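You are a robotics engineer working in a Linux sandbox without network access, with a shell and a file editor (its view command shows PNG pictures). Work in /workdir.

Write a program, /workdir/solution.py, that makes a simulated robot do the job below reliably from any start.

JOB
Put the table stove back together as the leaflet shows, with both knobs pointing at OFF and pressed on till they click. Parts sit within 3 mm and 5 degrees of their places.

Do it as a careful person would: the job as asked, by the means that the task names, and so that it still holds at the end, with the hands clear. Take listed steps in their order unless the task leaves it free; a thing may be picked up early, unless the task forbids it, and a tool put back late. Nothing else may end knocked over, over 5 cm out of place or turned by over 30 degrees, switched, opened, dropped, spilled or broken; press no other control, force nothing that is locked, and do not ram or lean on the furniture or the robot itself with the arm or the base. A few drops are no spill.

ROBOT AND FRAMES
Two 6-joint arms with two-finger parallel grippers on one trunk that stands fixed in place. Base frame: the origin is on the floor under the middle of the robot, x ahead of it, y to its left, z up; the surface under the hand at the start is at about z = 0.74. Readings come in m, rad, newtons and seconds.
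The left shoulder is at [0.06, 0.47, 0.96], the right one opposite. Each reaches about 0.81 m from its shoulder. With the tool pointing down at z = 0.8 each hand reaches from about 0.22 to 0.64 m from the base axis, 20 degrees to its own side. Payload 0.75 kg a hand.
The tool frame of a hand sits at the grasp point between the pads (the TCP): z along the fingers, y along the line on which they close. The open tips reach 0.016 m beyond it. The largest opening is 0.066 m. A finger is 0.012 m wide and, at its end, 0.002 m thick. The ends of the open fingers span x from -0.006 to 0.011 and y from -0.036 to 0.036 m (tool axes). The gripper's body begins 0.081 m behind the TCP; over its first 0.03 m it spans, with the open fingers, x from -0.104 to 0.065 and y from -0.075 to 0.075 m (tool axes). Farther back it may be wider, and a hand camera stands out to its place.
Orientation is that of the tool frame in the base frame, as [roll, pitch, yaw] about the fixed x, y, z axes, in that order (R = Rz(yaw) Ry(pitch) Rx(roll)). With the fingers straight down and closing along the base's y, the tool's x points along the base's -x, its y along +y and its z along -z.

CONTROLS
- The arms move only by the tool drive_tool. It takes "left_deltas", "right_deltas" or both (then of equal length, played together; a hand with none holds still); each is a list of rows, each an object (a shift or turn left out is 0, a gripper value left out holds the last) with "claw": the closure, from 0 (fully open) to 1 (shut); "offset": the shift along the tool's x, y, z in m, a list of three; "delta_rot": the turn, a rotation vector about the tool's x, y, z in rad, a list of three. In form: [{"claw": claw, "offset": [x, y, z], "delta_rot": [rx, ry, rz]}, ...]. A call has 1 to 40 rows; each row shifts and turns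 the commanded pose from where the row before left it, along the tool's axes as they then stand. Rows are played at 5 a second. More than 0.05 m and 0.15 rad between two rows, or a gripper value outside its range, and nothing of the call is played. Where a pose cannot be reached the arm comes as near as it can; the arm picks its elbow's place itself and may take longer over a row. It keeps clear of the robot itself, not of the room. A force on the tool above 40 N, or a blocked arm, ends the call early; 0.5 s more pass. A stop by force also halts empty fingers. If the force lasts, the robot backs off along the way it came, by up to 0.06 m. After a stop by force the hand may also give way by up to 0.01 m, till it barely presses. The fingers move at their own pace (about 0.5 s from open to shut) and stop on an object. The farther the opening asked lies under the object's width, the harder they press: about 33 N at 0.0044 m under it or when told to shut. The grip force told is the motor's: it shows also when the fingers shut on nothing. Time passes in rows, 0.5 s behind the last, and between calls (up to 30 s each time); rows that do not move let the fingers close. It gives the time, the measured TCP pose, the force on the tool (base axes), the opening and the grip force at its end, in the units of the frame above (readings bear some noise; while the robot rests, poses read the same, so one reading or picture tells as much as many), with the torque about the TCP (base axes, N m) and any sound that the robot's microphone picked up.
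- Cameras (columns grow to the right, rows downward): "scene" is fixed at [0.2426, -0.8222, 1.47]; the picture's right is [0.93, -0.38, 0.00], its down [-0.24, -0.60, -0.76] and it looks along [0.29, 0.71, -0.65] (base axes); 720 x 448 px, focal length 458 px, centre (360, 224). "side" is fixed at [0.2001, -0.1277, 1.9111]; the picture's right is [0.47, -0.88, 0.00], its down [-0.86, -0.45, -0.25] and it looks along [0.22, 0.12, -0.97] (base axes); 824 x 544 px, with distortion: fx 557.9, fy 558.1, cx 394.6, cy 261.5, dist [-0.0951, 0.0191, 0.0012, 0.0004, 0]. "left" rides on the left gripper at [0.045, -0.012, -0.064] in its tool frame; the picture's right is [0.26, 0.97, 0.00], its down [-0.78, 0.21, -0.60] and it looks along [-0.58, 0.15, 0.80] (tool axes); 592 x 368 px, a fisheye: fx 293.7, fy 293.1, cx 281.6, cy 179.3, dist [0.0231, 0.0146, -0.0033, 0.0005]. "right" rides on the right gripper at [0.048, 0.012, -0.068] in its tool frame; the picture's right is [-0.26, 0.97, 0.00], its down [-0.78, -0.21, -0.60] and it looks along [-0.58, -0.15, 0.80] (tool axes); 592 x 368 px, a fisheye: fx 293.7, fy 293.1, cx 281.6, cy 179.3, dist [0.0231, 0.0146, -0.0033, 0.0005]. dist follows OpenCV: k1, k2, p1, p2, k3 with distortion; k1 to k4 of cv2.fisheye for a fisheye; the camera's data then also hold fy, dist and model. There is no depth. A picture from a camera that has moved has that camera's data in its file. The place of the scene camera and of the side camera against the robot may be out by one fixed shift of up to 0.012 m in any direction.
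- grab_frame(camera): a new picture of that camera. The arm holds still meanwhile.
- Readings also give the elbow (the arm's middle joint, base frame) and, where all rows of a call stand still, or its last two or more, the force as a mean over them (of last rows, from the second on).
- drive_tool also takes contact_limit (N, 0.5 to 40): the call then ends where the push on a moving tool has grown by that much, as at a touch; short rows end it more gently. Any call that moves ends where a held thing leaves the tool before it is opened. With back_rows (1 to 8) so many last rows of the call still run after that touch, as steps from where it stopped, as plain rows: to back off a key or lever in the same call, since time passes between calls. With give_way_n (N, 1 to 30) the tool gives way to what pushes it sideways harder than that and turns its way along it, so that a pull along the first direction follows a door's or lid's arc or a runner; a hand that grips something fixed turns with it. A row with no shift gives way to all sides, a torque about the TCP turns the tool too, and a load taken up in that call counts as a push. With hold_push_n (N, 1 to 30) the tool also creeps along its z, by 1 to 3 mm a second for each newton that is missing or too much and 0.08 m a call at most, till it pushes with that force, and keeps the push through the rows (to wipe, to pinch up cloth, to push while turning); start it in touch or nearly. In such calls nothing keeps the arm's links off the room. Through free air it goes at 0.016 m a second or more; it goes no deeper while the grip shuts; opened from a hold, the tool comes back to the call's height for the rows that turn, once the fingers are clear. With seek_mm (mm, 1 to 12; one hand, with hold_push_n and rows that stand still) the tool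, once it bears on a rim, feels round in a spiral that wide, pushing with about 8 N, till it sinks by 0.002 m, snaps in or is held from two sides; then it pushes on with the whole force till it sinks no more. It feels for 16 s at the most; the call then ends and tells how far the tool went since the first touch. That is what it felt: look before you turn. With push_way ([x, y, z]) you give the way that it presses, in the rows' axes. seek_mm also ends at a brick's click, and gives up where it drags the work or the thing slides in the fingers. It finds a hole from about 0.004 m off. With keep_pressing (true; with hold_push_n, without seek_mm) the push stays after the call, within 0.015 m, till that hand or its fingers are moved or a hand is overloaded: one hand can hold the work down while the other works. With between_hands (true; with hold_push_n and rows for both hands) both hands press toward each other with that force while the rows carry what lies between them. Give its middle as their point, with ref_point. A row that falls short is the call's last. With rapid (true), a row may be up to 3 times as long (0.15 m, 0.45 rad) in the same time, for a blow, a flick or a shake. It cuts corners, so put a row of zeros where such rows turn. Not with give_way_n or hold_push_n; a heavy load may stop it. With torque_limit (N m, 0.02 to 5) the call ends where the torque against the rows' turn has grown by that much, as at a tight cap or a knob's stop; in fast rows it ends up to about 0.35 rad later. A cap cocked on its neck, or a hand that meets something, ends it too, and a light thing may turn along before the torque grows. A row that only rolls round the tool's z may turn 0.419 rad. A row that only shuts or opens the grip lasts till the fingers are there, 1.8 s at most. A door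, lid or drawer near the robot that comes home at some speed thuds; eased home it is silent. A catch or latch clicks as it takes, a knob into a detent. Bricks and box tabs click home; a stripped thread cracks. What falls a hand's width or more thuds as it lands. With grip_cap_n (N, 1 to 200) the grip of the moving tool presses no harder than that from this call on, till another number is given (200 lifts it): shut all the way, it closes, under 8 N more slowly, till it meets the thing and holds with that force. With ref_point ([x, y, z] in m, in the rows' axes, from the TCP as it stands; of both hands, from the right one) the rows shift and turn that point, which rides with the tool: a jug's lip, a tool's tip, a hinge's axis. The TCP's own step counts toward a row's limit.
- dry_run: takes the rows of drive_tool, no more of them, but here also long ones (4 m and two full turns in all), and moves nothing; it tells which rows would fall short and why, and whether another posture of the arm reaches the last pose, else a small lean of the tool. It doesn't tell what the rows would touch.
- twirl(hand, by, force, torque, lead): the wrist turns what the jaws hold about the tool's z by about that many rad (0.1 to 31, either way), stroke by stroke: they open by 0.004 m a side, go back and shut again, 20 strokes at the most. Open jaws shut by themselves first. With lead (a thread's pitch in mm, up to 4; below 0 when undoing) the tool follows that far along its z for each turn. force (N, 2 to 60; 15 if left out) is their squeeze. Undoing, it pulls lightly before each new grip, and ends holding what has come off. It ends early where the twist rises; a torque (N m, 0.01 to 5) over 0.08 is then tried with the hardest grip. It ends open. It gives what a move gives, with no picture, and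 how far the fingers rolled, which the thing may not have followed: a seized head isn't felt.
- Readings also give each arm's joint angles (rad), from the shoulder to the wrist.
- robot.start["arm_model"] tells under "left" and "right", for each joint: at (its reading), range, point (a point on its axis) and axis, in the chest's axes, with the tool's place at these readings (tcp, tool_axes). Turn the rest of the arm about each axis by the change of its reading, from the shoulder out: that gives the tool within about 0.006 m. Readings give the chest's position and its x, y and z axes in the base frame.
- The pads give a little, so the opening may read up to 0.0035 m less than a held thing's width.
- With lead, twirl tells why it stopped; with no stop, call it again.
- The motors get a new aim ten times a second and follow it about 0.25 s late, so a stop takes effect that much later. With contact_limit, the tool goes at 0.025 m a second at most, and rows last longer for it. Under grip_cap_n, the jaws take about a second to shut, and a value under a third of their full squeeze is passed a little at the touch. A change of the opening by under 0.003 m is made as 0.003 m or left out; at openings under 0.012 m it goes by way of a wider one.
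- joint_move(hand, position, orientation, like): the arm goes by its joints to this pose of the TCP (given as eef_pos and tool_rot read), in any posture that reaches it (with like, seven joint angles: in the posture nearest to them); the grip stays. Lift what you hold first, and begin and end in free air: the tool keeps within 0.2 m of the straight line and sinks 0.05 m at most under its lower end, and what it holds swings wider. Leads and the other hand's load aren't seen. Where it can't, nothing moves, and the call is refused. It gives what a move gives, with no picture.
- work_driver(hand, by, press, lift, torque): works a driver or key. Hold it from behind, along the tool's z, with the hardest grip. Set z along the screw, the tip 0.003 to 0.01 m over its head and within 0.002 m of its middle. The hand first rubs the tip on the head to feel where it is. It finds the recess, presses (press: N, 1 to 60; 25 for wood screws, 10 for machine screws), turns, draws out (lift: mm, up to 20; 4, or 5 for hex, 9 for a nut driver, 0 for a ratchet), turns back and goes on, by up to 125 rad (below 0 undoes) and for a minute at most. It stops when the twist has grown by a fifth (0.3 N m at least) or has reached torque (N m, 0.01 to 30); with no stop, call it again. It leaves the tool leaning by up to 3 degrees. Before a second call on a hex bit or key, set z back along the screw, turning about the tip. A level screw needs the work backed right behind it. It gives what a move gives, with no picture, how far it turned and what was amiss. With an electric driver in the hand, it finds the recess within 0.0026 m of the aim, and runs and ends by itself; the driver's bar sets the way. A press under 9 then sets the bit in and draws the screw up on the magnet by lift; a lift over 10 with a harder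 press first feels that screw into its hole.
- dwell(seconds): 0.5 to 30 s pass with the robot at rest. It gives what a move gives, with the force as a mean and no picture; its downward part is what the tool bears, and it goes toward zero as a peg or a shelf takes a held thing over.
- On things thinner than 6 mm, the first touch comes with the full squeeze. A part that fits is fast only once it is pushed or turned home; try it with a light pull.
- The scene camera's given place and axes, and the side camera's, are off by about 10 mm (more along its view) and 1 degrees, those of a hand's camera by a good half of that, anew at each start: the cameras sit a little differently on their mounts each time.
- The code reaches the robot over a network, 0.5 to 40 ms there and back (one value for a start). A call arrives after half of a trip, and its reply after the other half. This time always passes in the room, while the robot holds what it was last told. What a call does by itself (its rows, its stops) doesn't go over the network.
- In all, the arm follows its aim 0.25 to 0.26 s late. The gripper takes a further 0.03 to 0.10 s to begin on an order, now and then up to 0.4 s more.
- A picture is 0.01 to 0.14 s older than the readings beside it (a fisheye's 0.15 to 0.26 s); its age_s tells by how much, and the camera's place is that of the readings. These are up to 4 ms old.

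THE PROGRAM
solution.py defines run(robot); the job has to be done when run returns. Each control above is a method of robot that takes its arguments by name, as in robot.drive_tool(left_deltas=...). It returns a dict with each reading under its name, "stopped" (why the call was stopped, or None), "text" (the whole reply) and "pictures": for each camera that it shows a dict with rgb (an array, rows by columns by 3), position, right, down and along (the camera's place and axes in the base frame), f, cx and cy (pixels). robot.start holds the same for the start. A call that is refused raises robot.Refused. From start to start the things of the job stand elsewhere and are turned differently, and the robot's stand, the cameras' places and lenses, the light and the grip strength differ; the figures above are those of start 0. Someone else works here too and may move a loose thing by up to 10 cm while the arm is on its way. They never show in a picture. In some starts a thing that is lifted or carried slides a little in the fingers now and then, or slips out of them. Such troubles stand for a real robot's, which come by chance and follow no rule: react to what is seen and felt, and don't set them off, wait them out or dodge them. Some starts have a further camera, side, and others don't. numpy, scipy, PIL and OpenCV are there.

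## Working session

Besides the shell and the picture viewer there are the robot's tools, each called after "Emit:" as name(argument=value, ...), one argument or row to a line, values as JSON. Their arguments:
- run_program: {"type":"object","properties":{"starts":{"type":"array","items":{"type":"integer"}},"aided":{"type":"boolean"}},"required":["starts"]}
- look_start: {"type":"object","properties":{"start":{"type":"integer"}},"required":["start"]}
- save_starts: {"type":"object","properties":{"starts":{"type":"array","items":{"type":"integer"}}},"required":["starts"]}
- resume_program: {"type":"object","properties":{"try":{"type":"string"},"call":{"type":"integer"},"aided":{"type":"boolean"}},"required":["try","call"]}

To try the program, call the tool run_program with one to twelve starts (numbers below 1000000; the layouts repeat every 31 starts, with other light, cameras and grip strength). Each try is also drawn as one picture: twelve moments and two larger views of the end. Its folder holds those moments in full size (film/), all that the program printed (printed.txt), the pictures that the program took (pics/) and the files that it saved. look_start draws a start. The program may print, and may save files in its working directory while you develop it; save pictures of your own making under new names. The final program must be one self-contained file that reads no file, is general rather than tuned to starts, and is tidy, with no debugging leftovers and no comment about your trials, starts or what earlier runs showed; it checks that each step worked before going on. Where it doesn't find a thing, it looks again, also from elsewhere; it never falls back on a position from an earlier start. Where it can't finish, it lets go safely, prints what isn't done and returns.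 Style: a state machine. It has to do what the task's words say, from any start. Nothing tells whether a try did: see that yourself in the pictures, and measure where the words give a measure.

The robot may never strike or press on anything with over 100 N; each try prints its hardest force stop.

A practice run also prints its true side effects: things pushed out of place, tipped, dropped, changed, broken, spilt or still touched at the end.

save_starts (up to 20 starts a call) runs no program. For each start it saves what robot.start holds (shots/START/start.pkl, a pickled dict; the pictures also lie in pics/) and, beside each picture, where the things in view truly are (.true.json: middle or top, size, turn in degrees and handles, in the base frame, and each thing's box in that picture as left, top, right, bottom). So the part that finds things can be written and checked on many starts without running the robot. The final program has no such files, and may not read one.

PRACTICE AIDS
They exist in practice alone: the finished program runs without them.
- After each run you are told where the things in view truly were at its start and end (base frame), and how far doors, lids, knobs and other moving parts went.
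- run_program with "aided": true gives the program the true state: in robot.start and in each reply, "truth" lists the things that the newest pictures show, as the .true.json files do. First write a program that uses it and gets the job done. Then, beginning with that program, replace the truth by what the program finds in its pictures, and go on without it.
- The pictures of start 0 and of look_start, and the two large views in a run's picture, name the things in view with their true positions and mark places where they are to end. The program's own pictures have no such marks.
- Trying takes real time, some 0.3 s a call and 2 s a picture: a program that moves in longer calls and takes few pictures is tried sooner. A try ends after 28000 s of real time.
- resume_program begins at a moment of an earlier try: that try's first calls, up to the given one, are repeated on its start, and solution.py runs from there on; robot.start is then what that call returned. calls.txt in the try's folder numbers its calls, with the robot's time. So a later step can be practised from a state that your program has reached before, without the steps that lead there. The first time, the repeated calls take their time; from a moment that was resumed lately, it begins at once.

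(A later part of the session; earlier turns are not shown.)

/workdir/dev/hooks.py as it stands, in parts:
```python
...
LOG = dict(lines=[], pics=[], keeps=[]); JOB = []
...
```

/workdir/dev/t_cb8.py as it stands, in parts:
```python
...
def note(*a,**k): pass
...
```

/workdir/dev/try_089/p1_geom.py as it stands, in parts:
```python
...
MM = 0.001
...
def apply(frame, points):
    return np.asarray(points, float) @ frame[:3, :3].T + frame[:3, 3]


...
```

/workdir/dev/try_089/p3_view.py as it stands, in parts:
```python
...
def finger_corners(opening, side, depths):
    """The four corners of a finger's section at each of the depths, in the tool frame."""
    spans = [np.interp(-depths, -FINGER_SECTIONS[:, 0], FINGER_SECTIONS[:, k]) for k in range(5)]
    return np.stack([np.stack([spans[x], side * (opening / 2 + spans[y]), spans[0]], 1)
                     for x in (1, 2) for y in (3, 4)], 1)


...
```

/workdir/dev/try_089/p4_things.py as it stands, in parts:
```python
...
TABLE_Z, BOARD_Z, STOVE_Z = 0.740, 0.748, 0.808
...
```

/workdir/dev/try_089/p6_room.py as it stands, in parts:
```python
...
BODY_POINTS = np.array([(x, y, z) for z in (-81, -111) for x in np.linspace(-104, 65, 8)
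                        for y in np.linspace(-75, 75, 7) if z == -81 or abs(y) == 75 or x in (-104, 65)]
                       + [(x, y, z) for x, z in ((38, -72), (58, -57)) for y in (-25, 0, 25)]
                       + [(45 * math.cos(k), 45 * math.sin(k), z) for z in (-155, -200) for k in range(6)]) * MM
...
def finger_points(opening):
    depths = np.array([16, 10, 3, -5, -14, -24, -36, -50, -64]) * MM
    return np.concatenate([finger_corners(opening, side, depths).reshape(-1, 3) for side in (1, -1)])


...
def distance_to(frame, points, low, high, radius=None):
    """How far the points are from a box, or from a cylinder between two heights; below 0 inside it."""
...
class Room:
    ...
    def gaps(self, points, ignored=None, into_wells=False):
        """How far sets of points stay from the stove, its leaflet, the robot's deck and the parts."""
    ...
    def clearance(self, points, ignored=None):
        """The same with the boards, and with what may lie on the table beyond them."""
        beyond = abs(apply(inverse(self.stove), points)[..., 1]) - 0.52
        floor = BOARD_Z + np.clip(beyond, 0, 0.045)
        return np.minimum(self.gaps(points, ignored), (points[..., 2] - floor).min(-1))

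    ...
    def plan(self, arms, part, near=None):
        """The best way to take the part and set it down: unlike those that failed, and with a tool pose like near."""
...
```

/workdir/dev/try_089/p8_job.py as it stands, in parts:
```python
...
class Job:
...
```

View /tmp/a.png

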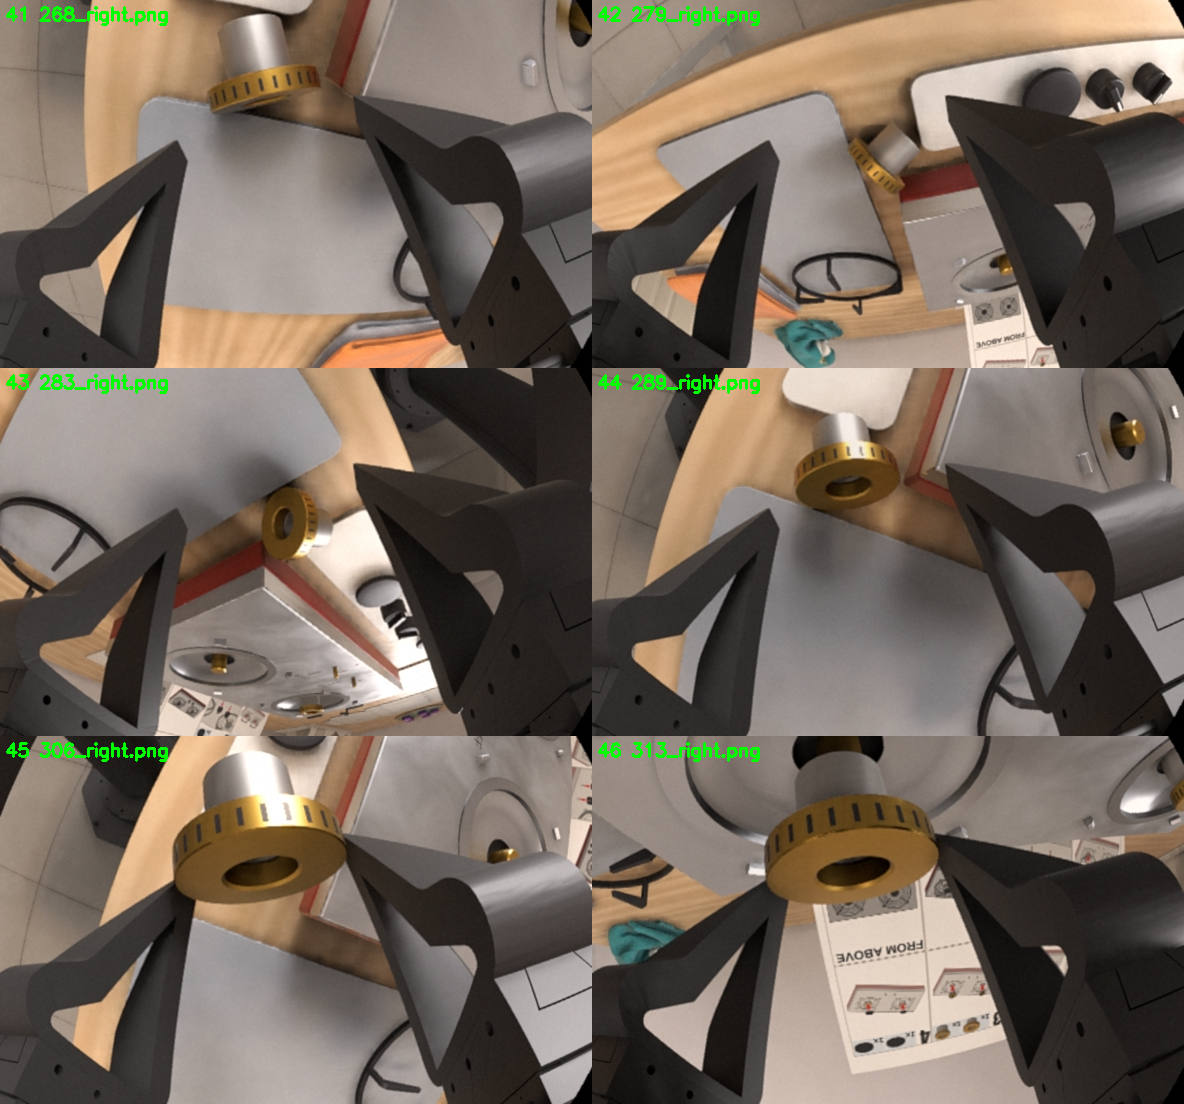

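```bash
cd /workdir/dev; cat p6_room.py; sed -n '/^class Arm/,$p' p5_arm.py
```

```text
# ---------------------------------------------------------------------------
# The room: what stands where, and ways for the hands that keep clear of it
# ---------------------------------------------------------------------------

BODY_POINTS = np.array([(x, y, z) for z in (-81, -111) for x in np.linspace(-104, 65, 8)
                        for y in np.linspace(-75, 75, 7) if z == -81 or abs(y) == 75 or x in (-104, 65)]
                       + [(x, y, z) for x, z in ((38, -72), (58, -57)) for y in (-25, 0, 25)]
                       + [(45 * math.cos(k), 45 * math.sin(k), z) for z in (-155, -200) for k in range(6)]) * MM
GAZE_START, GAZE = np.array([0.0475, 0, -0.0675]), unit(np.array([-0.5, 0, 0.87]))
BACK = pose([0, 0, -0.022])
SHUT_TIPS = np.concatenate([finger_corners(0, side, np.arange(16, 0, -0.25) * MM).reshape(-1, 3) for side in (1, -1)])
# Ways through the air, low ones first: the least height, and the wrist's reach halfway (None: by the hand's home)
WAYS = [*itertools.product((0, 0.85, 0.86, 0.875, 0.89, 0.905, 0.92, 0.96, 1.0), (0.7, 0.53, 0.45)),
        (0.92, None), (1.0, None), (1.05, None)]
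# Free spots on the left half of the stove: to stand a lying part up, and to turn an upturned one over
STANDS, TURNING_STANDS = [(-0.1, 0.19), (-0.1, 0.125)], [(-0.072, 0.17), (-0.072, 0.125)]


def finger_points(opening):
    depths = np.array([16, 10, 3, -5, -14, -24, -36, -50, -64]) * MM
    return np.concatenate([finger_corners(opening, side, depths).reshape(-1, 3) for side in (1, -1)])


def hand_points(opening):
    return np.vstack([BODY_POINTS, finger_points(opening)])


def carried(tools, points):
    """The points as each of the tool poses carries them."""
    return points @ tools[..., :3, :3].swapaxes(-1, -2) + tools[..., None, :3, 3]


def distance_to(frame, points, low, high, radius=None):
    """How far the points are from a box, or from a cylinder between two heights; below 0 inside it."""
    local = apply(inverse(frame), points)
    if radius is None:
        beyond = np.maximum(np.array(low) - local, local - np.array(high))
    else:
        beyond = np.stack([np.hypot(local[..., 0], local[..., 1]) - radius,
                           np.maximum(low - local[..., 2], local[..., 2] - high)], -1)
    return np.linalg.norm(np.maximum(beyond, 0), axis=-1) + np.minimum(beyond.max(-1), 0)


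def room_in_bowl(points):
    """How far points in a seated bowl's frame are from its floor, its wall and the jet in its middle."""
    (floor, narrow), (height, wide), _ = BOWL_WALL
    slope = math.atan2(height - floor, wide - narrow)
    above, out = points[..., 2] - floor, np.hypot(points[..., 0], points[..., 1])
    return np.min([above, above * math.cos(slope) - (out - narrow) * math.sin(slope), out - 0.01], 0)


def shortage(value, wanted, least):
    """A cost: 0 from the wanted value on, 1 at the least that will do, and very high below that."""
    share = np.maximum(wanted - value, 0) / (wanted - least)
    return share ** 2 + 100 * np.maximum(share - 1, 0)


def pokes(arm, point):
    """Tool poses that bring the lowest corner of the shut fingers to the point."""
    x, y, _ = point - SHOULDERS[arm.name]
    tools = np.array([pose(axes=tool_axes(math.atan2(y, x) + heading, lean))
                      for heading in span(45 * DEG, 15 * DEG) for lean in np.arange(0, 56, 5) * DEG])
    tips = carried(tools, SHUT_TIPS)
    tools[:, :3, 3] = point - tips[range(len(tools)), tips[..., 2].argmin(1)]
    return tools


def driven_to(tools, seat, way):
    """How far along the way, from its seat, the shut fingers inside a bowl make it stand at least."""
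    points = carried(tools, SHUT_TIPS) - seat[:3, 3]
    radii = np.interp(points[..., 2], *BOWL_WALL.T, right=1)
    return (points @ way - np.sqrt(np.maximum(radii ** 2 - (points @ np.cross(UP, way)) ** 2, 0))).max(-1)


class Plan:
    """The arm for a part, its tool in the part's frame, and that frame where it is taken and where it goes."""

    def __init__(self, cost, arm, kind, grasp, start, goal, final):
        self.cost, self.arm = cost, arm
        self.take, self.hold, self.give = kind.takes[grasp], kind.holds[grasp], kind.gives[grasp]
        self.start, self.goal, self.final = start, goal, final
        self.mouth = STOVE_Z + kind.mouth if final else goal[2, 3]


class Room:
    def __init__(self):
        self.stove, self.stove_known = pose([0.58, 0, STOVE_Z]), False
        self.parts = parts_in_order()

    def move_stove(self, stove):
        """The stove stands elsewhere now, and the parts in their seats with it."""
        for part in self.parts:
            if part.seated:
                part.place = stove @ inverse(self.stove) @ part.place
        self.stove = stove

    def gaps(self, points, ignored=None, into_wells=False):
        """How far sets of points stay from the stove, its leaflet, the robot's deck and the parts."""
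        half = apply(inverse(self.stove), points)
        half[..., 1] = abs(half[..., 1])
        from_well = half - np.array([*WELLS['left'], 0]) * MM
        hollow = room_in_bowl(from_well - BOWL.seat * UP) if into_wells else -math.inf
        gaps = [np.maximum(distance_to(self.stove, points, (-0.131, -0.236, -0.1), (0.131, 0.236, 0)), hollow),
                distance_to(self.stove, points, (0.16, -0.23, -0.1), (0.5, 0.23, 0.2)),
                distance_to(pose(np.array([*LUG, 0]) * MM), abs(from_well), 0, 0.007, 0.008),
                distance_to(pose(np.array([*SPINDLES['left'], 0]) * MM), half, 0, 0.016, 0.004),
                distance_to(pose(), points, (-1, -1, 0), (0.18, 1, 0.835))]
        for part in self.parts:
            if part.place is not None and part is not ignored:
                gap = distance_to(part.place, points, 0, part.kind.height, part.kind.radius)
                gaps.append(np.maximum(gap, hollow) if part.kind is BOWL and part.seated else gap)
        return np.min([gap.min(-1) for gap in gaps], 0)

    def clearance(self, points, ignored=None):
        """The same with the boards, and with what may lie on the table beyond them."""
        beyond = abs(apply(inverse(self.stove), points)[..., 1]) - 0.52
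        floor = BOARD_Z + np.clip(beyond, 0, 0.045)
        return np.minimum(self.gaps(points, ignored), (points[..., 2] - floor).min(-1))

    def gaze(self, arm, aim, heading, lean, distance):
        """A safe pose near the wished one from which the hand's camera looks at the aim."""
        turns, leans = span(60 * DEG, 15 * DEG), np.arange(-10, 61, 5) * DEG
        wishes = np.array(list(itertools.product(turns, leans, (0, 0.03, 0.07))))
        tools = np.array([pose(aim, tool_axes(heading + turn, tilt)) @ pose(-GAZE_START - (distance + farther) * GAZE)
                          for turn, tilt, farther in wishes])
        costs = (abs(wishes - [0, lean, 0]) @ [1, 2, 5] + 3 * shortage(arm.freedom(tools), 0.25, 0.03)
                 + 3 * shortage(self.clearance(carried(tools, hand_points(FULL_OPENING))), 0.045, 0.025))
        return tools[costs.argmin()] if costs.min() < 8 else None

    def route(self, arm, target, load):
        """The joint angles to pass on the first of the ways to the target that keeps hand and load clear."""
        points = np.vstack([hand_points(arm.opening), load])
        ends = np.array([arm.tool, target])
        at_ends = self.clearance(carried(ends, points))
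        best, most = None, 0.002
        for height, reach in WAYS:
            first, last = (arm.drawn_in(shifted(end, max(height - end[2, 3], 0) * UP), max(norm(arm.wrist(end)), 0.595))
                           for end in ends)
            halfway = arm.tool_at(arm.joints_for(np.array([first, last])).mean(0))
            if reach is None:
                middle = [arm.home]
            else:
                middle = [arm.drawn_in(halfway, reach)] if norm(arm.wrist(halfway)) > reach else []
            stops = np.clip(arm.joints_for(np.array([first, *middle, last, target])), JOINT_LOW, JOINT_HIGH)
            tools = np.array([arm.tool_at(a + share * (b - a)) for a, b in zip([arm.joints, *stops], stops)
                              for share in np.linspace(0, 1, 2 + int(abs(b - a).max() / 0.04))])
            from_ends = np.linalg.norm(tools[:, None, :3, 3] - ends[:, :3, 3], axis=2)
            unavoidable = (at_ends - 0.003 + 0.25 * from_ends).min(1)
            rooms = self.clearance(carried(tools, points))
            room = rooms[rooms < unavoidable].min(initial=0.02)
            if room >= 0.02:
                return stops
            if room > most:
                best, most = stops, room + 0.002
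        return best

    def hand_cost(self, arm, tools, part):
        """How awkward the tool poses are for the arm, and how near its body comes to things."""
        joints, freedom = arm.joints_for(tools), arm.freedom(tools)
        return (shortage(freedom, 0.4, 0.0) + 3 * shortage(freedom, 0.1, 0.0)
                + shortage(arm.freedom(tools @ BACK), 0.3, 0.0)
                + shortage(arm.freedom(pose(0.025 * UP) @ tools), 0.1, 0.0)
                + 0.1 * abs(joints[..., 3]) + 0.04 * abs(joints[..., 5])
                + shortage(self.clearance(carried(tools, BODY_POINTS), part), 0.03, 0.002))

    def take_cost(self, arm, part, starts):
        """The cost of each grasp on the part, for each of the frames by which it may be taken."""
        kind = part.kind
        tools = starts @ kind.takes[:, None]
        fingers = carried(tools, finger_points(kind.opening))
        floor = apply(part.place, kind.hull)[:, 2].min()
        return (self.hand_cost(arm, tools, part) + shortage(self.gaps(fingers, part, True), 0.012, -0.002)
                + shortage(fingers[..., 2].min(-1) - floor, 0.002, -0.001) + 2 * starts[:, 2, 1] ** 2)

    def way_out(self, part):
        """The first shift of a part in hand: up, and, where it has fallen into a bowl, from under the burner's head."""
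        for burner in self.parts:
            if burner.seated and burner.kind.family == 'burner' and part.kind is not SUPPORT:
                apart = (apply(part.place, part.kind.middle) - burner.place[:3, 3]) * [1, 1, 0]
                under = burner.kind.radius + part.kind.radius + 0.003 - norm(apart)
                if 0 < under < 0.02:
                    return 0.012 * UP + under * unit(apart)
        return 0.012 * UP

    def push(self, arm, part, offset):
        """The way in which to push a bowl that is so far off its seat, and the tool's pose at the end of the push."""
        seat, pushes = part.seat(self.stove), []
        for turn in span(45 * DEG, 15 * DEG):
            way = rot_z(turn) @ unit(-offset)
            tools = pokes(arm, seat[:3, 3] + 0.055 * way + 0.014 * UP)
            tools[:, :3, 3] -= driven_to(tools, seat, way)[:, None] * way
            costs = (self.hand_cost(arm, tools, part) + shortage(arm.freedom(pose(-0.012 * way) @ tools), 0.1, 0.0)
                     + 4 * turn ** 2 + 700 * abs(driven_to(pose(0.001 * UP) @ tools, seat, way)))
            pushes.append((costs.min(), way, tools[costs.argmin()]))
        cost, way, tool = min(pushes, key=lambda push: push[0])
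        note(f'  push cost {cost:.1f} lean {tilt_of(-tool)/DEG:.0f} way', way[:2] * 10)  #dbg
        return (way, tool) if cost < 8 else None

    def goals(self, part):
        """The frames in which the part may be set down, with their costs: its seat, or a free spot on the stove."""
        seats = part.seat(self.stove) @ (TURNS_BETWEEN_LUGS if part.kind is BOWL else part.kind.turns)
        goals = [(seats, 0, True)]
        if part.kind in BURNERS.values():
            goals += [(seats @ pose(rise * UP, rot_y(-tilt)), 100 * rise + 4 * tilt, True)
                      for rise in (0.009, 0.015) for tilt in (0, 5 * DEG)]
        if part.kind in CAPS.values():
            goals += [(seats @ pose(tilt * part.kind.radius * UP, rot_y(-tilt)), 15 * tilt, True)
                      for tilt in (5 * DEG, 10 * DEG)]
        if tilt_of(part.start()) > (38 if part.kind in CAPS.values() else 120) * DEG:
            goals = self.stands(part, TURNING_STANDS, [math.pi], 4)
            for tilt in part.kind.righted:
                goals += self.stands(part, TURNING_STANDS, [tilt, -tilt], tilt)
        elif tilt_of(part.start()) > 35 * DEG:
            goals += self.stands(part, STANDS, [0], 0.5)
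        return goals

    def stands(self, part, spots, tilts, cost):
        """The free spots on the part's side of the stove as goals, at which it is tilted in one of these ways.

        A burner on its side is hard to take again if its head points away from the arm."""
        kind, goals = part.kind, []
        for x, y in spots:
            stand = self.stove @ pose([x, y if part.side == 'left' else -y, 0])
            if self.gaps(apply(stand, kind.hull) + 0.03 * UP, part) > 0.02:
                frames = np.concatenate([stand @ ALL_TURNS @ kind.resting(np.zeros(3), rot_y(tilt)) for tilt in tilts])
                outward = unit((stand[:3, 3] - SHOULDERS[part.side]) * [1, 1, 0])
                away = np.maximum(frames[:, :3, 2] @ outward, 0) * (kind.family == 'burner')
                goals.append((frames, cost + 3 * (0.19 - y) + 4 * away ** 2, False))
        return goals

    def plan(self, arms, part, near=None):
        """The best way to take the part and set it down: unlike those that failed, and with a tool pose like near."""
        kind, plans = part.kind, []
        starts = part.start() @ kind.turns

        def unlike(tool):
            return np.linalg.norm((starts @ kind.takes[:, None] - tool)[..., :3, :3], axis=(2, 3))

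        liking = (sum(np.maximum(1 - unlike(tool), 0) for _, tool in part.failures[-3:])
                  + (0 if near is None else 0.3 * unlike(near)))
        for arm in arms:
            takes = self.take_cost(arm, part, starts) + (0 if arm.name == part.side else 0.3)
            for goals, extra, final in self.goals(part) if takes.min() < 7 else ():
                gives = self.hand_cost(arm, goals @ kind.gives[:, None], part) + extra
                costs = takes + (kind.costs * (1 if final else 0.3) + gives.min(1))[:, None]
                costs = np.where(costs < 15, costs + liking, math.inf)
                k, turn = np.unravel_index(costs.argmin(), costs.shape)
                plans.append(Plan(costs[k, turn], arm, kind, k, starts[turn], goals[gives[k].argmin()], final))
        return min((plan for plan in plans if plan.cost < math.inf), key=lambda plan: plan.cost, default=None)
class Arm:
    """One arm. Its readings are corrected by the fitted errors, and its commands lead by the joints' friction."""

    def __init__(self, robot, name):
        self.robot, self.name, self.sounds = robot, name, ''
        self.set_errors(np.zeros(len(ERROR_SIZES)))
        self.read(robot.start)
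        self.command = self.joints.copy()
        self.ways = np.zeros(6)
        self.home = pose([0.3, SHOULDERS[name][1], 1.03], tool_axes(0))
        camera = View(robot.start['pictures'][name], self.opening).camera
        self.told_mount = self.mount = inverse(forward(self.joints)) @ shifted(camera, -SHOULDERS[name])

    def set_errors(self, errors):
        self.errors = errors
        self.foot = pose(SHOULDERS[self.name] + errors[6:9], rot([*errors[9:11], 0]))
        self.hand = nudged(np.eye(4), errors[11:])

    def tool_at(self, joints):
        return self.foot @ forward(joints + self.errors[:6]) @ self.hand

    def joints_for(self, tools):
        return backward(inverse(self.foot) @ tools @ inverse(self.hand)) - self.errors[:6]

    def freedom(self, tools):
        """How far the joints stay from their limits, from a straight elbow and from a straight wrist."""
        joints = self.joints_for(tools)
        return np.minimum(joints - JOINT_LOW - np.maximum(-self.errors[:6], 0), JOINT_HIGH - joints).min(-1)

    def wrist(self, tool):
        """The wrist's place, from the shoulder."""
        return apply(tool, [0, 0, -HAND]) - self.foot[:3, 3]

    def drawn_in(self, tool, reach):
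        """The tool pose, shifted level till the wrist is within that reach of the shoulder."""
        x, y, z = self.wrist(tool)
        share = math.sqrt(max(reach ** 2 - z ** 2, 0)) / math.hypot(x, y)
        return shifted(tool, min(share - 1, 0) * np.array([x, y, 0]))

    @property
    def tool(self):
        return self.tool_at(self.joints)

    def read(self, reply):
        axes = Rotation.from_euler('xyz', reply[self.name + '_tool_rot']).as_matrix()
        self.joints = backward(pose(np.array(reply[self.name + '_eef_pos']) - SHOULDERS[self.name], axes))
        self.opening = reply[self.name + '_grip_width']
        self.squeeze = reply[self.name + '_gripper_force']  #dbg
        self.force = np.array(reply[self.name + '_contact_force'])
        self.reply, self.sounds = reply, self.sounds + str(reply.get('heard') or '')

    def heard_click(self):
        return 'snap' in self.sounds or 'click' in self.sounds

    def drive(self, rows, **options):
        self.read(self.robot.drive_tool(**{self.name + '_deltas': rows}, **options))
        if self.reply['stopped']:
            self.command, self.ways = self.joints.copy(), np.zeros(6)
        return not self.reply['stopped']

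    def follow(self, path):
        """Passes through the joint angles of the path, one a row. Tells whether the arm went unhindered."""
        expected, rows = self.joints.copy(), []
        for joints in path:
            moves = abs(joints - expected) > 0.6 * JOINT_JUMP
            ways = np.where(moves, np.sign(joints - expected), self.ways)
            command = self.command + moves * (joints - expected) + (ways - self.ways) * JOINT_PLAY / 2
            command = np.clip(command, JOINT_LOW - 0.07, JOINT_HIGH + 0.01)
            step = difference(forward(self.command), forward(command))
            pieces = int(max(norm(step[:3]) / 0.049, norm(step[3:]) / 0.149)) + 1
            rows += [{'offset': (rot(-step[3:] * k / pieces) @ step[:3] / pieces).tolist(),
                      'delta_rot': (step[3:] / pieces).tolist()} for k in range(pieces)]
            self.command, self.ways, expected = command, ways, np.where(moves, joints, expected)
        rows.append({'offset': [0, 0, 0]})
        return all(self.drive(rows[first:first + 40]) for first in range(0, len(rows), 40))

    def sweep(self, joints):
        """Goes to the joint angles by the joints, with a soft start and a soft end."""
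        start = self.joints
        tools = [forward(start + share * (joints - start)) for share in np.linspace(0, 1, 9)]
        steps = np.array([difference(a, b) for a, b in zip(tools, tools[1:])])
        count = 2 + int(8 * max(np.linalg.norm(steps[:, :3], axis=1).max() / 0.028,
                                np.linalg.norm(steps[:, 3:], axis=1).max() / 0.09, abs(joints - start).max() / 0.8))
        shares = (1 - np.cos(np.linspace(0, math.pi, count + 1)[1:])) / 2
        return self.follow(start + shares[:, None] * (joints - start))

    def glide(self, target, pace):
        """Goes to the pose in a straight line."""
        start = self.tool
        step = difference(start, target)
        count = 1 + int(max(norm(step[:3]), norm(step[3:]) * 0.2) / pace)
        tools = np.array([blend(start, target, (k + 1) / count) for k in range(count)])
        return self.freedom(tools).min() > -0.07 and self.follow(self.joints_for(tools))

    def miss(self, target, point, joints):
        """How far a point of the tool lies from its target, and how far the tool is turned from it."""
        tool = self.tool_at(joints)
        return np.concatenate([apply(target, point) - apply(tool, point), rotvec(target[:3, :3] @ tool[:3, :3].T)])

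    def settle(self, target, point, slack, tries=10):
        """Corrects the pose by the joints whose jumps suit best, till it is within the slack or bears on something."""
        for _ in range(tries):
            miss = self.miss(target, point, self.joints) / slack
            if norm(miss) < 1 or self.force[2] > FIRM_TOUCH:
                return
            beside = np.stack([self.miss(target, point, self.joints + 1e-4 * e) / slack for e in np.eye(6)], 1)
            gains = (miss[:, None] - beside) / 1e-4
            scatter = ((gains * JOINT_JUMP * 0.4) ** 2).sum(0)
            best, choice = miss @ miss, None
            for used in np.array(list(itertools.product((0, 1), repeat=6))[1:], bool):
                turns, active = np.zeros(6), gains[:, used]
                turns[used] = np.linalg.solve(active.T @ active + 100 * np.eye(used.sum()), active.T @ miss)
                turns = np.sign(turns) * np.clip(abs(turns), JOINT_JUMP, 0.05)
                left = norm(miss - gains @ turns) ** 2 + scatter[used].sum()
                if left < best:
                    best, choice = left, turns
            if choice is None or not self.follow(self.joints + np.array([[0.6], [1]]) * choice):
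                return

    def seek(self, force):
        """Presses straight down, feeling round for the hole."""
        down = -self.tool[2, :3]
        self.drive([{'offset': [0, 0, 0]}] * 3, hold_push_n=force, seek_mm=4, push_way=down.tolist())
        self.command, self.ways = self.joints.copy(), np.zeros(6)

    def bear_down(self, force):
        """Presses straight down, giving way to the sides. Tells whether the arm went unhindered."""
        down = -self.tool[2, :3]
        return self.drive([{'offset': [0, 0, 0]}] * 8, hold_push_n=force, give_way_n=1.5, push_way=down.tolist())

    def ease_off(self):
        """Takes a downward push off the tool, leaving the tool where it is."""
        up = self.tool[2, :3]
        self.drive([{'offset': (0.004 * up).tolist()}] * 8, contact_limit=3)
        self.command, self.ways = self.joints.copy(), np.zeros(6)

    def grip(self, opening, squeeze=FULL_SQUEEZE):
        return self.drive([{'claw': min(max(1 - opening / FULL_OPENING, 0.0), 1.0)}], grip_cap_n=squeeze)

    def look(self):
        """A picture of the hand's camera, taken at rest."""
        self.read(self.robot.dwell(seconds=0.5))
        return self.view_of(self.robot.grab_frame(camera=self.name))

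    def view_of(self, reply):
        view = View(reply['pictures'][self.name], self.opening)
        view.joints = backward(shifted(view.camera, -SHOULDERS[self.name]) @ inverse(self.told_mount))
        self.place_camera(view)
        return view

    def place_camera(self, view):
        view.camera = self.tool_at(view.joints) @ self.mount
        view.mask_fingers(self.mount)

    def find_mount(self, views):
        """Fits the camera's place on the hand to the fingers in the views."""
        for view in views:
            view.camera, view.clear = np.eye(4), view.field
        told = inverse(self.told_mount)
        places = grid(told, span(0.012, 0.0015), span(0.012, 0.0015), span(0.02, 0.002))
        scores = sum(view.scan(Fingers.outline(view, told), places, 2) for view in views[:3])
        starts = peaks(places, scores, 4, 0.003)
        fits = [fit(views, Fingers, place, 0.006, 0.007, (6, 4, 3, 2, 2), told) for place in starts]
        best = max(fits, key=lambda found: found.met, default=Fit(told))
        self.mount = inverse(best.place)
        for view in views:
            self.place_camera(view)
        return best.quality > 0.6
```

```bash
cd /workdir/dev; grep -n "dbg" p8_job.py | sed -n 1,40p | cut -c1-220; cat hooks.py | head -60; cat n.sh; grep -n "def finger_corners" -A14 p*.py | head -30; grep -n "FINGER" p*.py | head
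```

```text
35:            note(state.__name__, self.part)  #dbg
40:                note('  TROUBLE', trouble)  #dbg
101:        note(f'  stove q{found.quality:.2f}/{found.met}', offset * 1000); keep(view, None, found.place, 'stove')  #dbg
119:                note_fit(self, part, found, 'adopt')  #dbg
137:        note(f'  load w {self.arm.opening*1000:.1f} {self.arm.squeeze:.0f}N q{found.quality:.2f}/{found.met}', difference(inverse(self.held) @ pose(kind.middle), inverse(tool) @ found.place @ pose(kind.middle))[:5] *
156:            note('  stove', arm.name, f'{found.quality:.2f}/{found.met}', quiet=True)  #dbg
197:        note('  stove now', difference(old, stove) * 1000)  #dbg
264:                note('  NO PLAN')  #dbg
268:            note(f'  plan {arm.name} cost {plan.cost:.2f} lean {tilt_of(-tool)/DEG:.0f}>{tilt_of(-plan.goal@plan.give)/DEG:.0f} final {plan.final}')  #dbg
283:            note_fit(self, part, found, 'pre')  #dbg
299:        note('  arrived', arm.miss(tool, PAD, arm.joints)[:3] * 1000, arm.force)  #dbg
306:        note(f'  closed {arm.opening*1000:.1f} {arm.squeeze:.0f}', miss * 1000)  #dbg
351:        note('  end miss', arm.miss(ending, PAD, arm.joints)[:3] * 1000, f'w {arm.opening*1000:.1f}', 'far', self.room.stove[:3, :3].T @ onward)  #dbg
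353:        o = f'  release F {arm.force}'  #dbg
355:        o += f' {arm.force}'  #dbg
357:        note(o, arm.force)  #dbg
367:        o = f'  down {arm.miss(over, foot, arm.joints)[:3]*1000}'  #dbg
377:            m = arm.miss(tool, foot, arm.joints) * -1000; o += f' ({m[0]:.1f},{m[1]:.1f},{m[2]:.1f})F{arm.force[2]:.0f}'  #dbg
378:        note(o)  #dbg
382:            note('  sought', arm.miss(tool, foot, arm.joints)[:3] * -1000, arm.force)  #dbg
390:        note('  rest', arm.miss(tool, foot, arm.joints)[:3] * -1000)  #dbg
396:        before = arm.tool  #dbg
400:        note('  press', force, arm.force, arm.heard_click(), (arm.tool - before)[:3, 3] * 1000, rotvec(arm.tool[:3, :3] @ before[:3, :3].T) / DEG, f'elbow {arm.joints[2]:.2f}')  #dbg
403:        note('  eased', arm.force, (arm.tool - before)[:3, 3] * 1000)  #dbg
432:        note_after(self, view, found)  #dbg
449:        note('  slide', (part.place - seat)[:3, 3] * 1000, (start - tool)[:3, 3] * 1000, f'lean {tilt_of(-tool)/DEG:.0f}')  #dbg
456:        note('  slid', arm.miss(start, PAD, arm.joints)[:3] * -1000, arm.force)  #dbg
458:        note('  slid', arm.miss(tool, PAD, arm.joints)[:3] * -1000, arm.force)  #dbg
492:        o = f'  pushing {aim * 1000:.1f}'  #dbg
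495:            o += f' {driven_to(arm.tool, seat, way) * 1000:.1f}'  #dbg
499:        note(o, arm.miss(tool, PAD, arm.joints)[:3] * -1000)  #dbg
547:                    note_fit(self, part, found, 'inspect')  #dbg


import pickle, time
np.set_printoptions(suppress=True, precision=1, linewidth=200)
LOG = dict(lines=[], pics=[], keeps=[]); JOB = []
NAMES = {'small cap': 'small burner cap', 'large cap': 'large burner cap', 'knob': 'stove knob'}
def note(*a, quiet=False):
    t = JOB[0].arms[0].reply['time'] if JOB else 0
    if JOB: t = max(x.reply['time'] for x in JOB[0].arms)
    LOG['lines'].append(f'{t:5.0f} p{len(LOG["pics"])-1} ' + ' '.join(str(x) for x in a))
def keep(view, kind, place, tag):
    LOG['keeps'].append(dict(pic=view.index, kind=getattr(kind, 'name', 'stove'), place=place, tag=tag, camera=view.camera))
def note_fit(job, part, found, tag):
    c = apply(inverse(job.room.stove) @ found.place, part.kind.middle) * 1000
    o = f'  {tag} {part} s{found.score:.2f} q{found.quality:.2f}/{found.met} at {c} tilt {tilt_of(found.place)/DEG:.0f}'
    if part.place is not None and tag != 'adopt': o += f' moved {(apply(found.place, part.kind.middle) - apply(part.place, part.kind.middle))*1000}'
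    note(o); LOG['keeps'].append(dict(pic=len(LOG['pics'])-1, kind=part.kind.name, place=found.place, tag=tag))
def true_of(job, view, kind, near):
    T = LOG['pics'][view.index]['truth']
    if not T: return ''
    st = [t for t in T if t['name'] == 'table stove']
    if st: LOG['true_stove'] = pose([*st[0]['centre'][:2], STOVE_Z], rot_z((st[0]['yaw'] + 90) * DEG))
    if 'true_stove' not in LOG: return ''
    S = LOG['true_stove']; c = apply(inverse(job.room.stove) @ near, kind.middle)
    ts = [t for t in T if t['name'] == NAMES.get(kind.name, kind.name)]
    if not ts: return ' TRUE none'
    t = min(ts, key=lambda t: norm(apply(inverse(S), t['centre']) - c))
    return f" TRUE {(apply(inverse(S), t['centre']) - c) * 1000} tilt {t['tilt']} yaw {wrap((t['yaw'] + 90) * DEG - yaw_of(S)) / DEG:.0f} z {(t['foot_top_z'][0] - STOVE_Z) * 1000:.0f}"
def note_after(job, view, found):
    k = job.part.kind; g = job.plan.goal; S = inverse(job.room.stove)
    off = (apply(S @ found.place, k.height * UP) - apply(S @ (job.part.seat(job.room.stove) if job.plan.final else g), k.height * UP)) * 1000
    note(f'  after q{found.quality:.2f}/{found.met} {off} tilt {tilt_of(found.place)/DEG:.1f} yaw {yaw_of(S @ found.place)/DEG:.1f}' + true_of(job, view, k, job.part.seat(job.room.stove) if job.plan.final else g))
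    keep(view, k, found.place, 'after')
_view_of = Arm.view_of
def view_of(self, reply):
    v = _view_of(self, reply); v.index = len(LOG['pics'])
    p = dict(reply['pictures'][self.name]); p['rgb'] = cv2.imencode('.png', p['rgb'])[1]
    LOG['pics'].append(dict(pic=p, arm=self.name, opening=self.opening, camera=v.camera, mount=self.mount, joints=v.joints, stove=JOB[0].room.stove if JOB else None, truth=reply.get('truth')))
    return v
Arm.view_of = view_of
_read = Arm.read
def read(self, reply):
    _read(self, reply)
    if 'left the tool' in str(reply.get('stopped')): note('  SLIP', JOB[0].part, apply(inverse(JOB[0].room.stove) @ self.tool, PAD) * 1000, 'z', self.tool[:3, 2] * 10, f'w {self.opening*1000:.1f}')
    if reply.get('stopped') or reply.get('heard'): note('  !!', self.name, reply.get('stopped'), reply.get('heard'))
Arm.read = read
def run(robot):
    job = Job(robot); JOB.append(job); t0 = time.process_time()
    try:
        job.run()
    finally:
        LOG['stove'] = job.room.stove; LOG['arms'] = {a.name: (a.errors, a.mount, a.told_mount) for a in job.arms}
        LOG['parts'] = [(str(p), p.place, p.seated, p.tries) for p in job.room.parts]
        open('notes.txt', 'w').write('\n'.join(LOG['lines']) + '\n'); pickle.dump(LOG, open('log.pkl', 'wb'))
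        print('tries', [p.tries for p in job.room.parts], f'cpu {time.process_time()-t0:.0f}')
#!/bin/bash
# n.sh run [pattern]
for r in /workdir/runs/$1; do echo "== $r"; grep -v -E '   stove (left|right)|^ *[0-9]+ p[0-9-]+ (choose|approach|carry|let_go|withdraw|set_down|lay_bowl|press|survey|calibrate) |adopt' $r/notes.txt | awk '!(/  plan / && prev==$4$5$6){print} /  plan /{prev=$4$5$6}' | sed -E 's/^ *[0-9]+ //; s/ +/ /g; s/\[ /[/g; s/ \]/]/g' | grep -E "${2:-.}"; done
p3_view.py:11:def finger_corners(opening, side, depths):
p3_view.py-12-    """The four corners of a finger's section at each of the depths, in the tool frame."""
p3_view.py-13-    spans = [np.interp(-depths, -FINGER_SECTIONS[:, 0], FINGER_SECTIONS[:, k]) for k in range(5)]
p3_view.py-14-    return np.stack([np.stack([spans[x], side * (opening / 2 + spans[y]), spans[0]], 1)
p3_view.py-15-                     for x in (1, 2) for y in (3, 4)], 1)
p3_view.py-16-
p3_view.py-17-
p3_view.py-18-class Fingers:
p3_view.py-19-    """The outline of the fingers, by which a camera's place on its hand is found."""
p3_view.py-20-
p3_view.py-21-    @staticmethod
p3_view.py-22-    def outline(view, _):
p3_view.py-23-        points, tangents = [], []
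p3_view.py-24-        for side in (1, -1):
p3_view.py-25-            near, far = (np.array([x, side * view.opening / 2, 0.016]) for x in (0.0095, -0.0003))
p3_view.py:6:FINGER_SECTIONS = np.array([  # z, then the spans in x and, from the tip's inner face, in y
p3_view.py:13:    spans = [np.interp(-depths, -FINGER_SECTIONS[:, 0], FINGER_SECTIONS[:, k]) for k in range(5)]
```

```bash
cd /workdir/dev; sed -n 6,10p p3_view.py; cat > x17.py <<'E'


_take = Job.take
def dense_fingers(opening):
    depths = np.arange(16, -64, -2.) * MM
    out = []
    for side in (1, -1):
        c = finger_corners(opening, side, depths)
        for a, b in ((0, 1), (1, 3), (3, 2), (2, 0)):
            for s in np.linspace(0, 1, 8): out.append(c[:, a] * (1 - s) + c[:, b] * s)
    return np.concatenate(out)
def take(self):
    tool = self.plan.start @ self.plan.take
    o = self.part.kind.opening
    box = lambda p: distance_to(self.room.stove, apply(tool, p), (-0.131, -0.236, -0.1), (0.131, 0.236, 0)).min() * 1000
    note(f'  GAP sparse {box(finger_points(o)):.1f} dense {box(dense_fingers(o)):.1f} all {self.room.gaps(apply(tool, finger_points(o)), self.part, True)*1000:.1f}/{self.room.gaps(apply(tool, dense_fingers(o)), self.part, True)*1000:.1f} body {self.room.clearance(apply(tool, BODY_POINTS), self.part)*1000:.1f} low {(apply(tool, dense_fingers(o))[:, 2].min() - TABLE_Z)*1000:.1f}')
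    LOG.setdefault('takes', []).append(dict(part=str(self.part), place=self.part.place, tool=tool, arm=self.arm.name, stove=self.room.stove, parts=[(p.place, p.seated) for p in self.room.parts]))
    return _take(self)
take.__name__ = 'take'
Job.take = take
E
./mk.sh dev x17.py
```

```text
FINGER_SECTIONS = np.array([  # z, then the spans in x and, from the tip's inner face, in y
    (16, -0.3, 9.5, 0, 2.1), (-18, -12.7, 16.3, 3.4, 16.8), (-34, -18.5, 20, 5, 28), (-46, -23, 27, 6.2, 33),
    (-52, -25, 27, 6.8, 36), (-66, -30, 20, 8, 50)]) * MM
```

Emit:
run_program(
  starts=[249],
  aided=true,
)

```text
start 249: the program ran to its end; ended at 848 s after 575 calls; force stops 0; side effects: none; picture: runs/091_start249/film.png
truly, at the start (base frame, m): table stove middle [0.56, 0.0, 0.782], turned -90.0 degrees; drip bowl middle [0.364, 0.4, 0.757], turned -98.0 degrees; pan support middle [0.641, 0.361, 0.767], turned 2.0 degrees; small burner middle [0.325, 0.242, 0.76], turned 127.0 degrees; small burner cap middle [0.348, 0.137, 0.755], turned -19.0 degrees; drip bowl middle [0.41, -0.365, 0.757], turned -90.0 degrees; pan support middle [0.642, -0.352, 0.767], turned -91.0 degrees; large burner middle [0.391, -0.234, 0.763], turned -135.0 degrees; large burner cap middle [0.371, -0.086, 0.755], turned -89.0 degrees; stove knob middle [0.368, 0.035, 0.762], turned -124.0 degrees; stove knob middle [0.37, -0.027, 0.762], turned -54.0 degrees; narrow white board middle [0.369, 0.004, 0.744], turned -89.0 degrees; long grey board middle [0.51, -0.365, 0.744], turned -90.0 degrees; long white board middle [0.509, 0.381, 0.744], turned -88.0 degrees
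truly, at the end (base frame, m): table stove middle [0.56, 0.0, 0.782], turned -90.0 degrees; drip bowl middle [0.586, 0.123, 0.8], turned 115.0 degrees; pan support middle [0.586, 0.123, 0.827], turned -45.0 degrees; small burner middle [0.586, 0.123, 0.805], turned -94.0 degrees; small burner cap middle [0.586, 0.123, 0.826], turned -49.0 degrees; drip bowl middle [0.586, -0.122, 0.8], turned -129.0 degrees; pan support middle [0.586, -0.121, 0.827], turned -45.0 degrees; large burner middle [0.586, -0.122, 0.805], turned -55.0 degrees; large burner cap middle [0.586, -0.122, 0.826], turned -88.0 degrees; stove knob middle [0.464, 0.033, 0.824], turned -90.0 degrees; stove knob middle [0.464, -0.033, 0.824], turned -90.0 degrees; white cake box right front ear middle [0.411, 0.649, 0.741], turned to -0.0 degrees (shut 90.0, open 0.0); long white board middle [0.509, 0.381, 0.744], turned -88.0 degrees; long grey board middle [0.51, -0.365, 0.744], turned -90.0 degrees; white cake box right side middle [0.518, 0.649, 0.741], turned to -0.0 degrees (shut 90.0, open 0.0); white cake box inner wall middle [0.358, 0.76, 0.741], turned to -0.0 degrees (shut 90.0, open 0.0)
truly, parts that move: white cake box right side turns from 90 (shut) to 0 (open) degrees: -0 at the start, -0 to -0 on the way, -0 at the end; white cake box right front ear turns from 90 (shut) to 0 (open) degrees: -0 at the start, -0 to -0 on the way, -0 at the end; white cake box inner wall turns from 90 (shut) to 0 (open) degrees: -0 at the start, -0 to -0 on the way, -0 at the end; white cake box right back ear turns from 90 (shut) to 0 (open) degrees: 0 at the start, 0 to 0 on the way, 0 at the end; white cake box right lid wing turns from 90 (shut) to 0 (open) degrees: 0 at the start, 0 to 0 on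 the way, 0 at the end
tries [2, 2, 1, 1, 1, 1, 1, 1, 1, 1] cpu 110
```

```bash
cd /workdir/dev; cp good_089/solution.py ../solution.py; ./n.sh '091_*' 'take|GAP|TROUBLE|!!|arrived|pre large b' | cut -c1-200
```

```text
== /workdir/runs/091_start249
p22 take left drip bowl
p22 GAP sparse 96.2 dense 96.2 all 46.7/48.9 body 32.9 low 10.6
p22 arrived [0.9 0.9 -1.2] [1.5 -0.9 3.7]
p29 take right drip bowl
p29 GAP sparse 154.6 dense 155.0 all 94.0/92.9 body 40.9 low 10.9
p29 arrived [0. -0.9 0.3] [0.3 -0.6 3.1]
p34 take left small burner
p34 GAP sparse 56.2 dense 56.0 all 52.5/52.4 body 31.4 low 28.6
p34 arrived [-0.9 -0.5 -1.1] [1.7 0.1 3.1]
p38 take right large burner
p38 GAP sparse -1.6 dense -2.3 all -1.6/-2.3 body 23.2 low 10.5
p38 arrived [-1.1 4.1 -1.1] [-7.4 -7.3 9.]
p42 take left small cap
p42 GAP sparse 76.7 dense 76.7 all 45.0/45.0 body 57.7 low 13.7
p42 arrived [-1. -0.1 0.2] [-3.4 5.1 2.9]
p46 take right large cap
p46 GAP sparse 15.4 dense 15.4 all 13.9/13.5 body 50.8 low 14.3
p46 arrived [2.7 0.9 -0.5] [-3.9 -6.4 3.5]
p50 take left pan support
p50 GAP sparse 78.4 dense 78.7 all 78.4/78.7 body 63.8 low 37.4
p50 arrived [-1.4 1.6 -3.5] [1.8 -0.9 3.8]
p54 take right pan support
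p54 GAP sparse 71.1 dense 71.3 all 71.1/71.3 body 59.0 low 38.0
p54 arrived [1.5 0.2 0.8] [-5.8 -1.6 3.1]
p58 take left knob
p58 GAP sparse 30.9 dense 30.4 all 26.6/26.5 body 54.4 low 29.3
p58 arrived [1.9 -1.3 -1.3] [-7.3 8.5 1.4]
p60 !! left None snap
p60 !! left stopped in row 2 (left hand): the force on the tool changed by as much as was asked; the commanded pose now lies on the row's line, as far along as the tool got None
p62 take right knob
p62 GAP sparse 33.0 dense 32.3 all 33.0/32.3 body 56.2 low 29.0
p62 arrived [1.6 -0.7 0.2] [-6.4 -9.7 3.]
p64 !! right stopped in row 3 (right hand): it sank and bears again, or is held from two sides; the commanded pose is now the measured one None
p64 !! right None snap
p64 !! right stopped in row 3 (right hand): the force on the tool changed by as much as was asked; the commanded pose now lies on the row's line, as far along as the tool got None
```

```bash
cd /workdir/dev; cat t_lib.py | head -40; cat t_mar.py | head -50; grep -n "^class Part" -A48 p4_things.py
```

```text
import sys,pickle,time,os
for f in ('p1_geom','p2_shape','p3_view','p4_things','p5_arm','p6_room','p7_find'): exec(open(f'/workdir/dev/{f}.py').read())
sys.path.insert(0,'/workdir'); sys.path.insert(0,'/workdir/dev'); os.chdir('/workdir')
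from summ2 import truth
from sheet import sheet
from dbg import draw,crop
np.set_printoptions(suppress=True,precision=1,linewidth=170)
NAMES={'drip bowl':'drip bowl','small burner':'small burner','large burner':'large burner','small cap':'small burner cap','large cap':'large burner cap','pan support':'pan support','knob':'stove knob'}
def survey(s):
    d=pickle.load(open(f'runs/011_start{s}/survey.pkl','rb')); views=[]
    for n in ('left','right'):
        a=Arm.__new__(Arm); a.name=n; e,a.mount,a.told_mount=d['arms'][n]; a.set_errors(e)
        for p,o in d['raw'][n][6:]: a.opening=o; views.append(a.view_of({'pictures':{n:p}}))
    return views,d['stove']
class FakeArm(Arm):
    def __init__(s,n,e=None):
        s.name=n; s.set_errors(np.zeros(17) if e is None else e); s.home=pose([0.3,SHOULDERS[n][1],1.03],tool_axes(0)); s.joints=s.joints_for(s.home); s.opening=.066
def true_place(t,kind,way=None):
    yaw=(t['yaw']+90)*DEG; ax=rot_z(yaw)
    if t['tilt']: ax=rot_z(yaw if way is None else way)@rot_y(t['tilt']*DEG)@(rot_z(yaw-way) if way is not None else np.eye(3))
    return pose(np.array(t['centre'])-ax@kind.middle,ax)
def true_room(s,way=None):
    T=truth(s); r=Room(); st=[t for t in T if t['name']=='table stove'][0]; r.stove=pose([*st['centre'][:2],STOVE_Z],rot_z((st['yaw']+90)*DEG))
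    for p in r.parts:
        t=max((t for t in T if t['name']==NAMES[p.kind.name]),key=lambda t:t['centre'][1]*(1 if p.side=='left' else -1)); p.place=true_place(t,p.kind,way)
    return r
def lean_of(T): return math.acos(-T[2,2])/DEG
import glob
KINDS={k.name:k for k in (BOWL,*BURNERS.values(),*CAPS.values(),SUPPORT,KNOB)}
def load(run):
    d=f'/workdir/runs/{run}'; return pickle.load(open(d+'/log.pkl','rb'))
def getview(L,i):
    e=L['pics'][i]; p=dict(e['pic']); p['rgb']=cv2.imdecode(p['rgb'],1); v=View(p,e['opening']); v.camera=e['camera']; v.mask_fingers(e['mount']); v.tool=e['camera']@inverse(e['mount']); v.index=i; return v
def true_parts(L,i):
    """(kind, place, tilt) in the program's frame for the things in picture i (tilt direction unknown)"""
    T=L['pics'][i]['truth'] or []; st=[t for e in L['pics'] if e['truth'] for t in e['truth'] if t['name']=='table stove'][0]
    W=L['stove']@inverse(pose([st['centre'][0]+.0005,st['centre'][1],STOVE_Z],rot_z((st['yaw']+90)*DEG))); inv={v:k for k,v in NAMES.items()}
    return [(KINDS[inv[t['name']]],apply(W,t['centre']),t) for t in T if t['name'] in inv]
exec(open('/workdir/dev/t_lib.py').read())
rng=np.random.default_rng(1)
for s in map(int,sys.argv[1:]):
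    arms=[FakeArm(n,rng.normal(size=17)*ERROR_SIZES*.8) for n in ('left','right')]
    r=true_room(s); o=f'{s:2d}'; t0=time.time()
    for p in r.parts:
        pl=r.plan(arms,p)
        if pl and not pl.final:
            o+=f' [{pl.cost:.1f} {lean_of(pl.start@pl.take):.0f}>{lean_of(pl.goal@pl.give):.0f}]'; p.place=pl.goal; pl=r.plan(arms,p)
        if not pl: o+=' NONE'
        else:
            a=pl.arm; g=pl.goal@pl.give; t=pl.start@pl.take; fr=[a.freedom(t),a.freedom(g),a.freedom(pose(.025*UP)@g)]
            if min(fr)<.12:
                o+=f'\n     {p} {a.name[0]}{pl.cost:.1f} {lean_of(t):.0f}>{lean_of(g):.0f} +{(pl.goal[2,3]-p.seat(r.stove)[2,3])*1000:.0f} tilt {tilt_of(pl.goal)/DEG:.0f} free {fr[0]:.3f} {fr[1]:.3f} {fr[2]:.3f} body {r.clearance(carried(t,BODY_POINTS),p)*1000:.0f} {r.clearance(carried(g,BODY_POINTS),p)*1000:.0f}'
        p.place=p.seat(r.stove)
    print(o,flush=True)
211:class Part:
212-    """A part, the side on which it belongs, and its place in the room (None while that is unknown)."""
213-
214-    def __init__(self, kind, side):
215-        self.kind, self.side = kind, side
216-        self.place, self.score, self.last_seen = None, 0, None
217-        self.seated, self.clicked, self.centred = False, False, kind is not BOWL
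218-        self.tries, self.failures, self.pushes = 0, [], []
219-
220-    def __str__(self):
221-        return f'{self.side} {self.kind.name}'
222-
223-    def start(self):
224-        """The part's frame for a grasp: level if it is nearly so, and, if it is round, with a level y axis."""
225-        axes = self.place[:3, :3]
226-        tilted = norm(axes[:2, 2]) > math.sin(7 * DEG)
227-        if self.kind.radius < 0.04 and not tilted:
228-            axes = swing(axes[:, 2], np.sign(axes[2, 2]) * UP) @ axes
229-        if not self.kind.repeat:
230-            axes = swing(UP, axes[:, 2]) @ rot_z(math.atan2(axes[1, 2], axes[0, 2]) if tilted else 0)
231-        top = self.kind.height * UP
232-        return pose(apply(self.place, top) - axes @ top, axes)
233-
234-    def seat(self, stove):
235-        x, y = (SPINDLES if self.kind is KNOB else WELLS)[self.side]
236-        return stove @ pose((x * MM, y * MM, self.kind.seat), rot_z(45 * DEG if self.kind is SUPPORT else 0))
237-
238-    def sits(self, stove, slack=0.0045):
239-        """Whether the part, as last seen, is in its seat."""
240-        if self.place is None:
241-            return False
242-        seen = inverse(self.seat(stove)) @ self.place
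243-        off = apply(seen, self.kind.height * UP) - self.kind.height * UP
244-        turned = abs(wrap(yaw_of(seen), self.kind.repeat)) if self.kind.repeat else 0
245-        return (norm(off[:2]) < slack and abs(off[2]) < 0.0048 and turned < 4.5 * DEG
246-                and tilt_of(seen) < (2.5 if self.kind.radius > 0.04 else 8) * DEG)
247-
248-    def judge(self, stove):
249-        """Settles whether the part is seated. A pan support that is slightly off may be standing on a lug."""
250-        slack = 0.0023 if self.kind is SUPPORT and self.tries < 3 else 0.0045
251-        self.seated = self.sits(stove, slack) and (self.clicked or self.kind is not KNOB)
252-
253-
254-def parts_in_order():
255-    steps = dict.fromkeys(WELLS, BOWL), BURNERS, CAPS, dict.fromkeys(WELLS, SUPPORT), dict.fromkeys(SPINDLES, KNOB)
256-    return [Part(kind, side) for step in steps for side, kind in step.items()]
```

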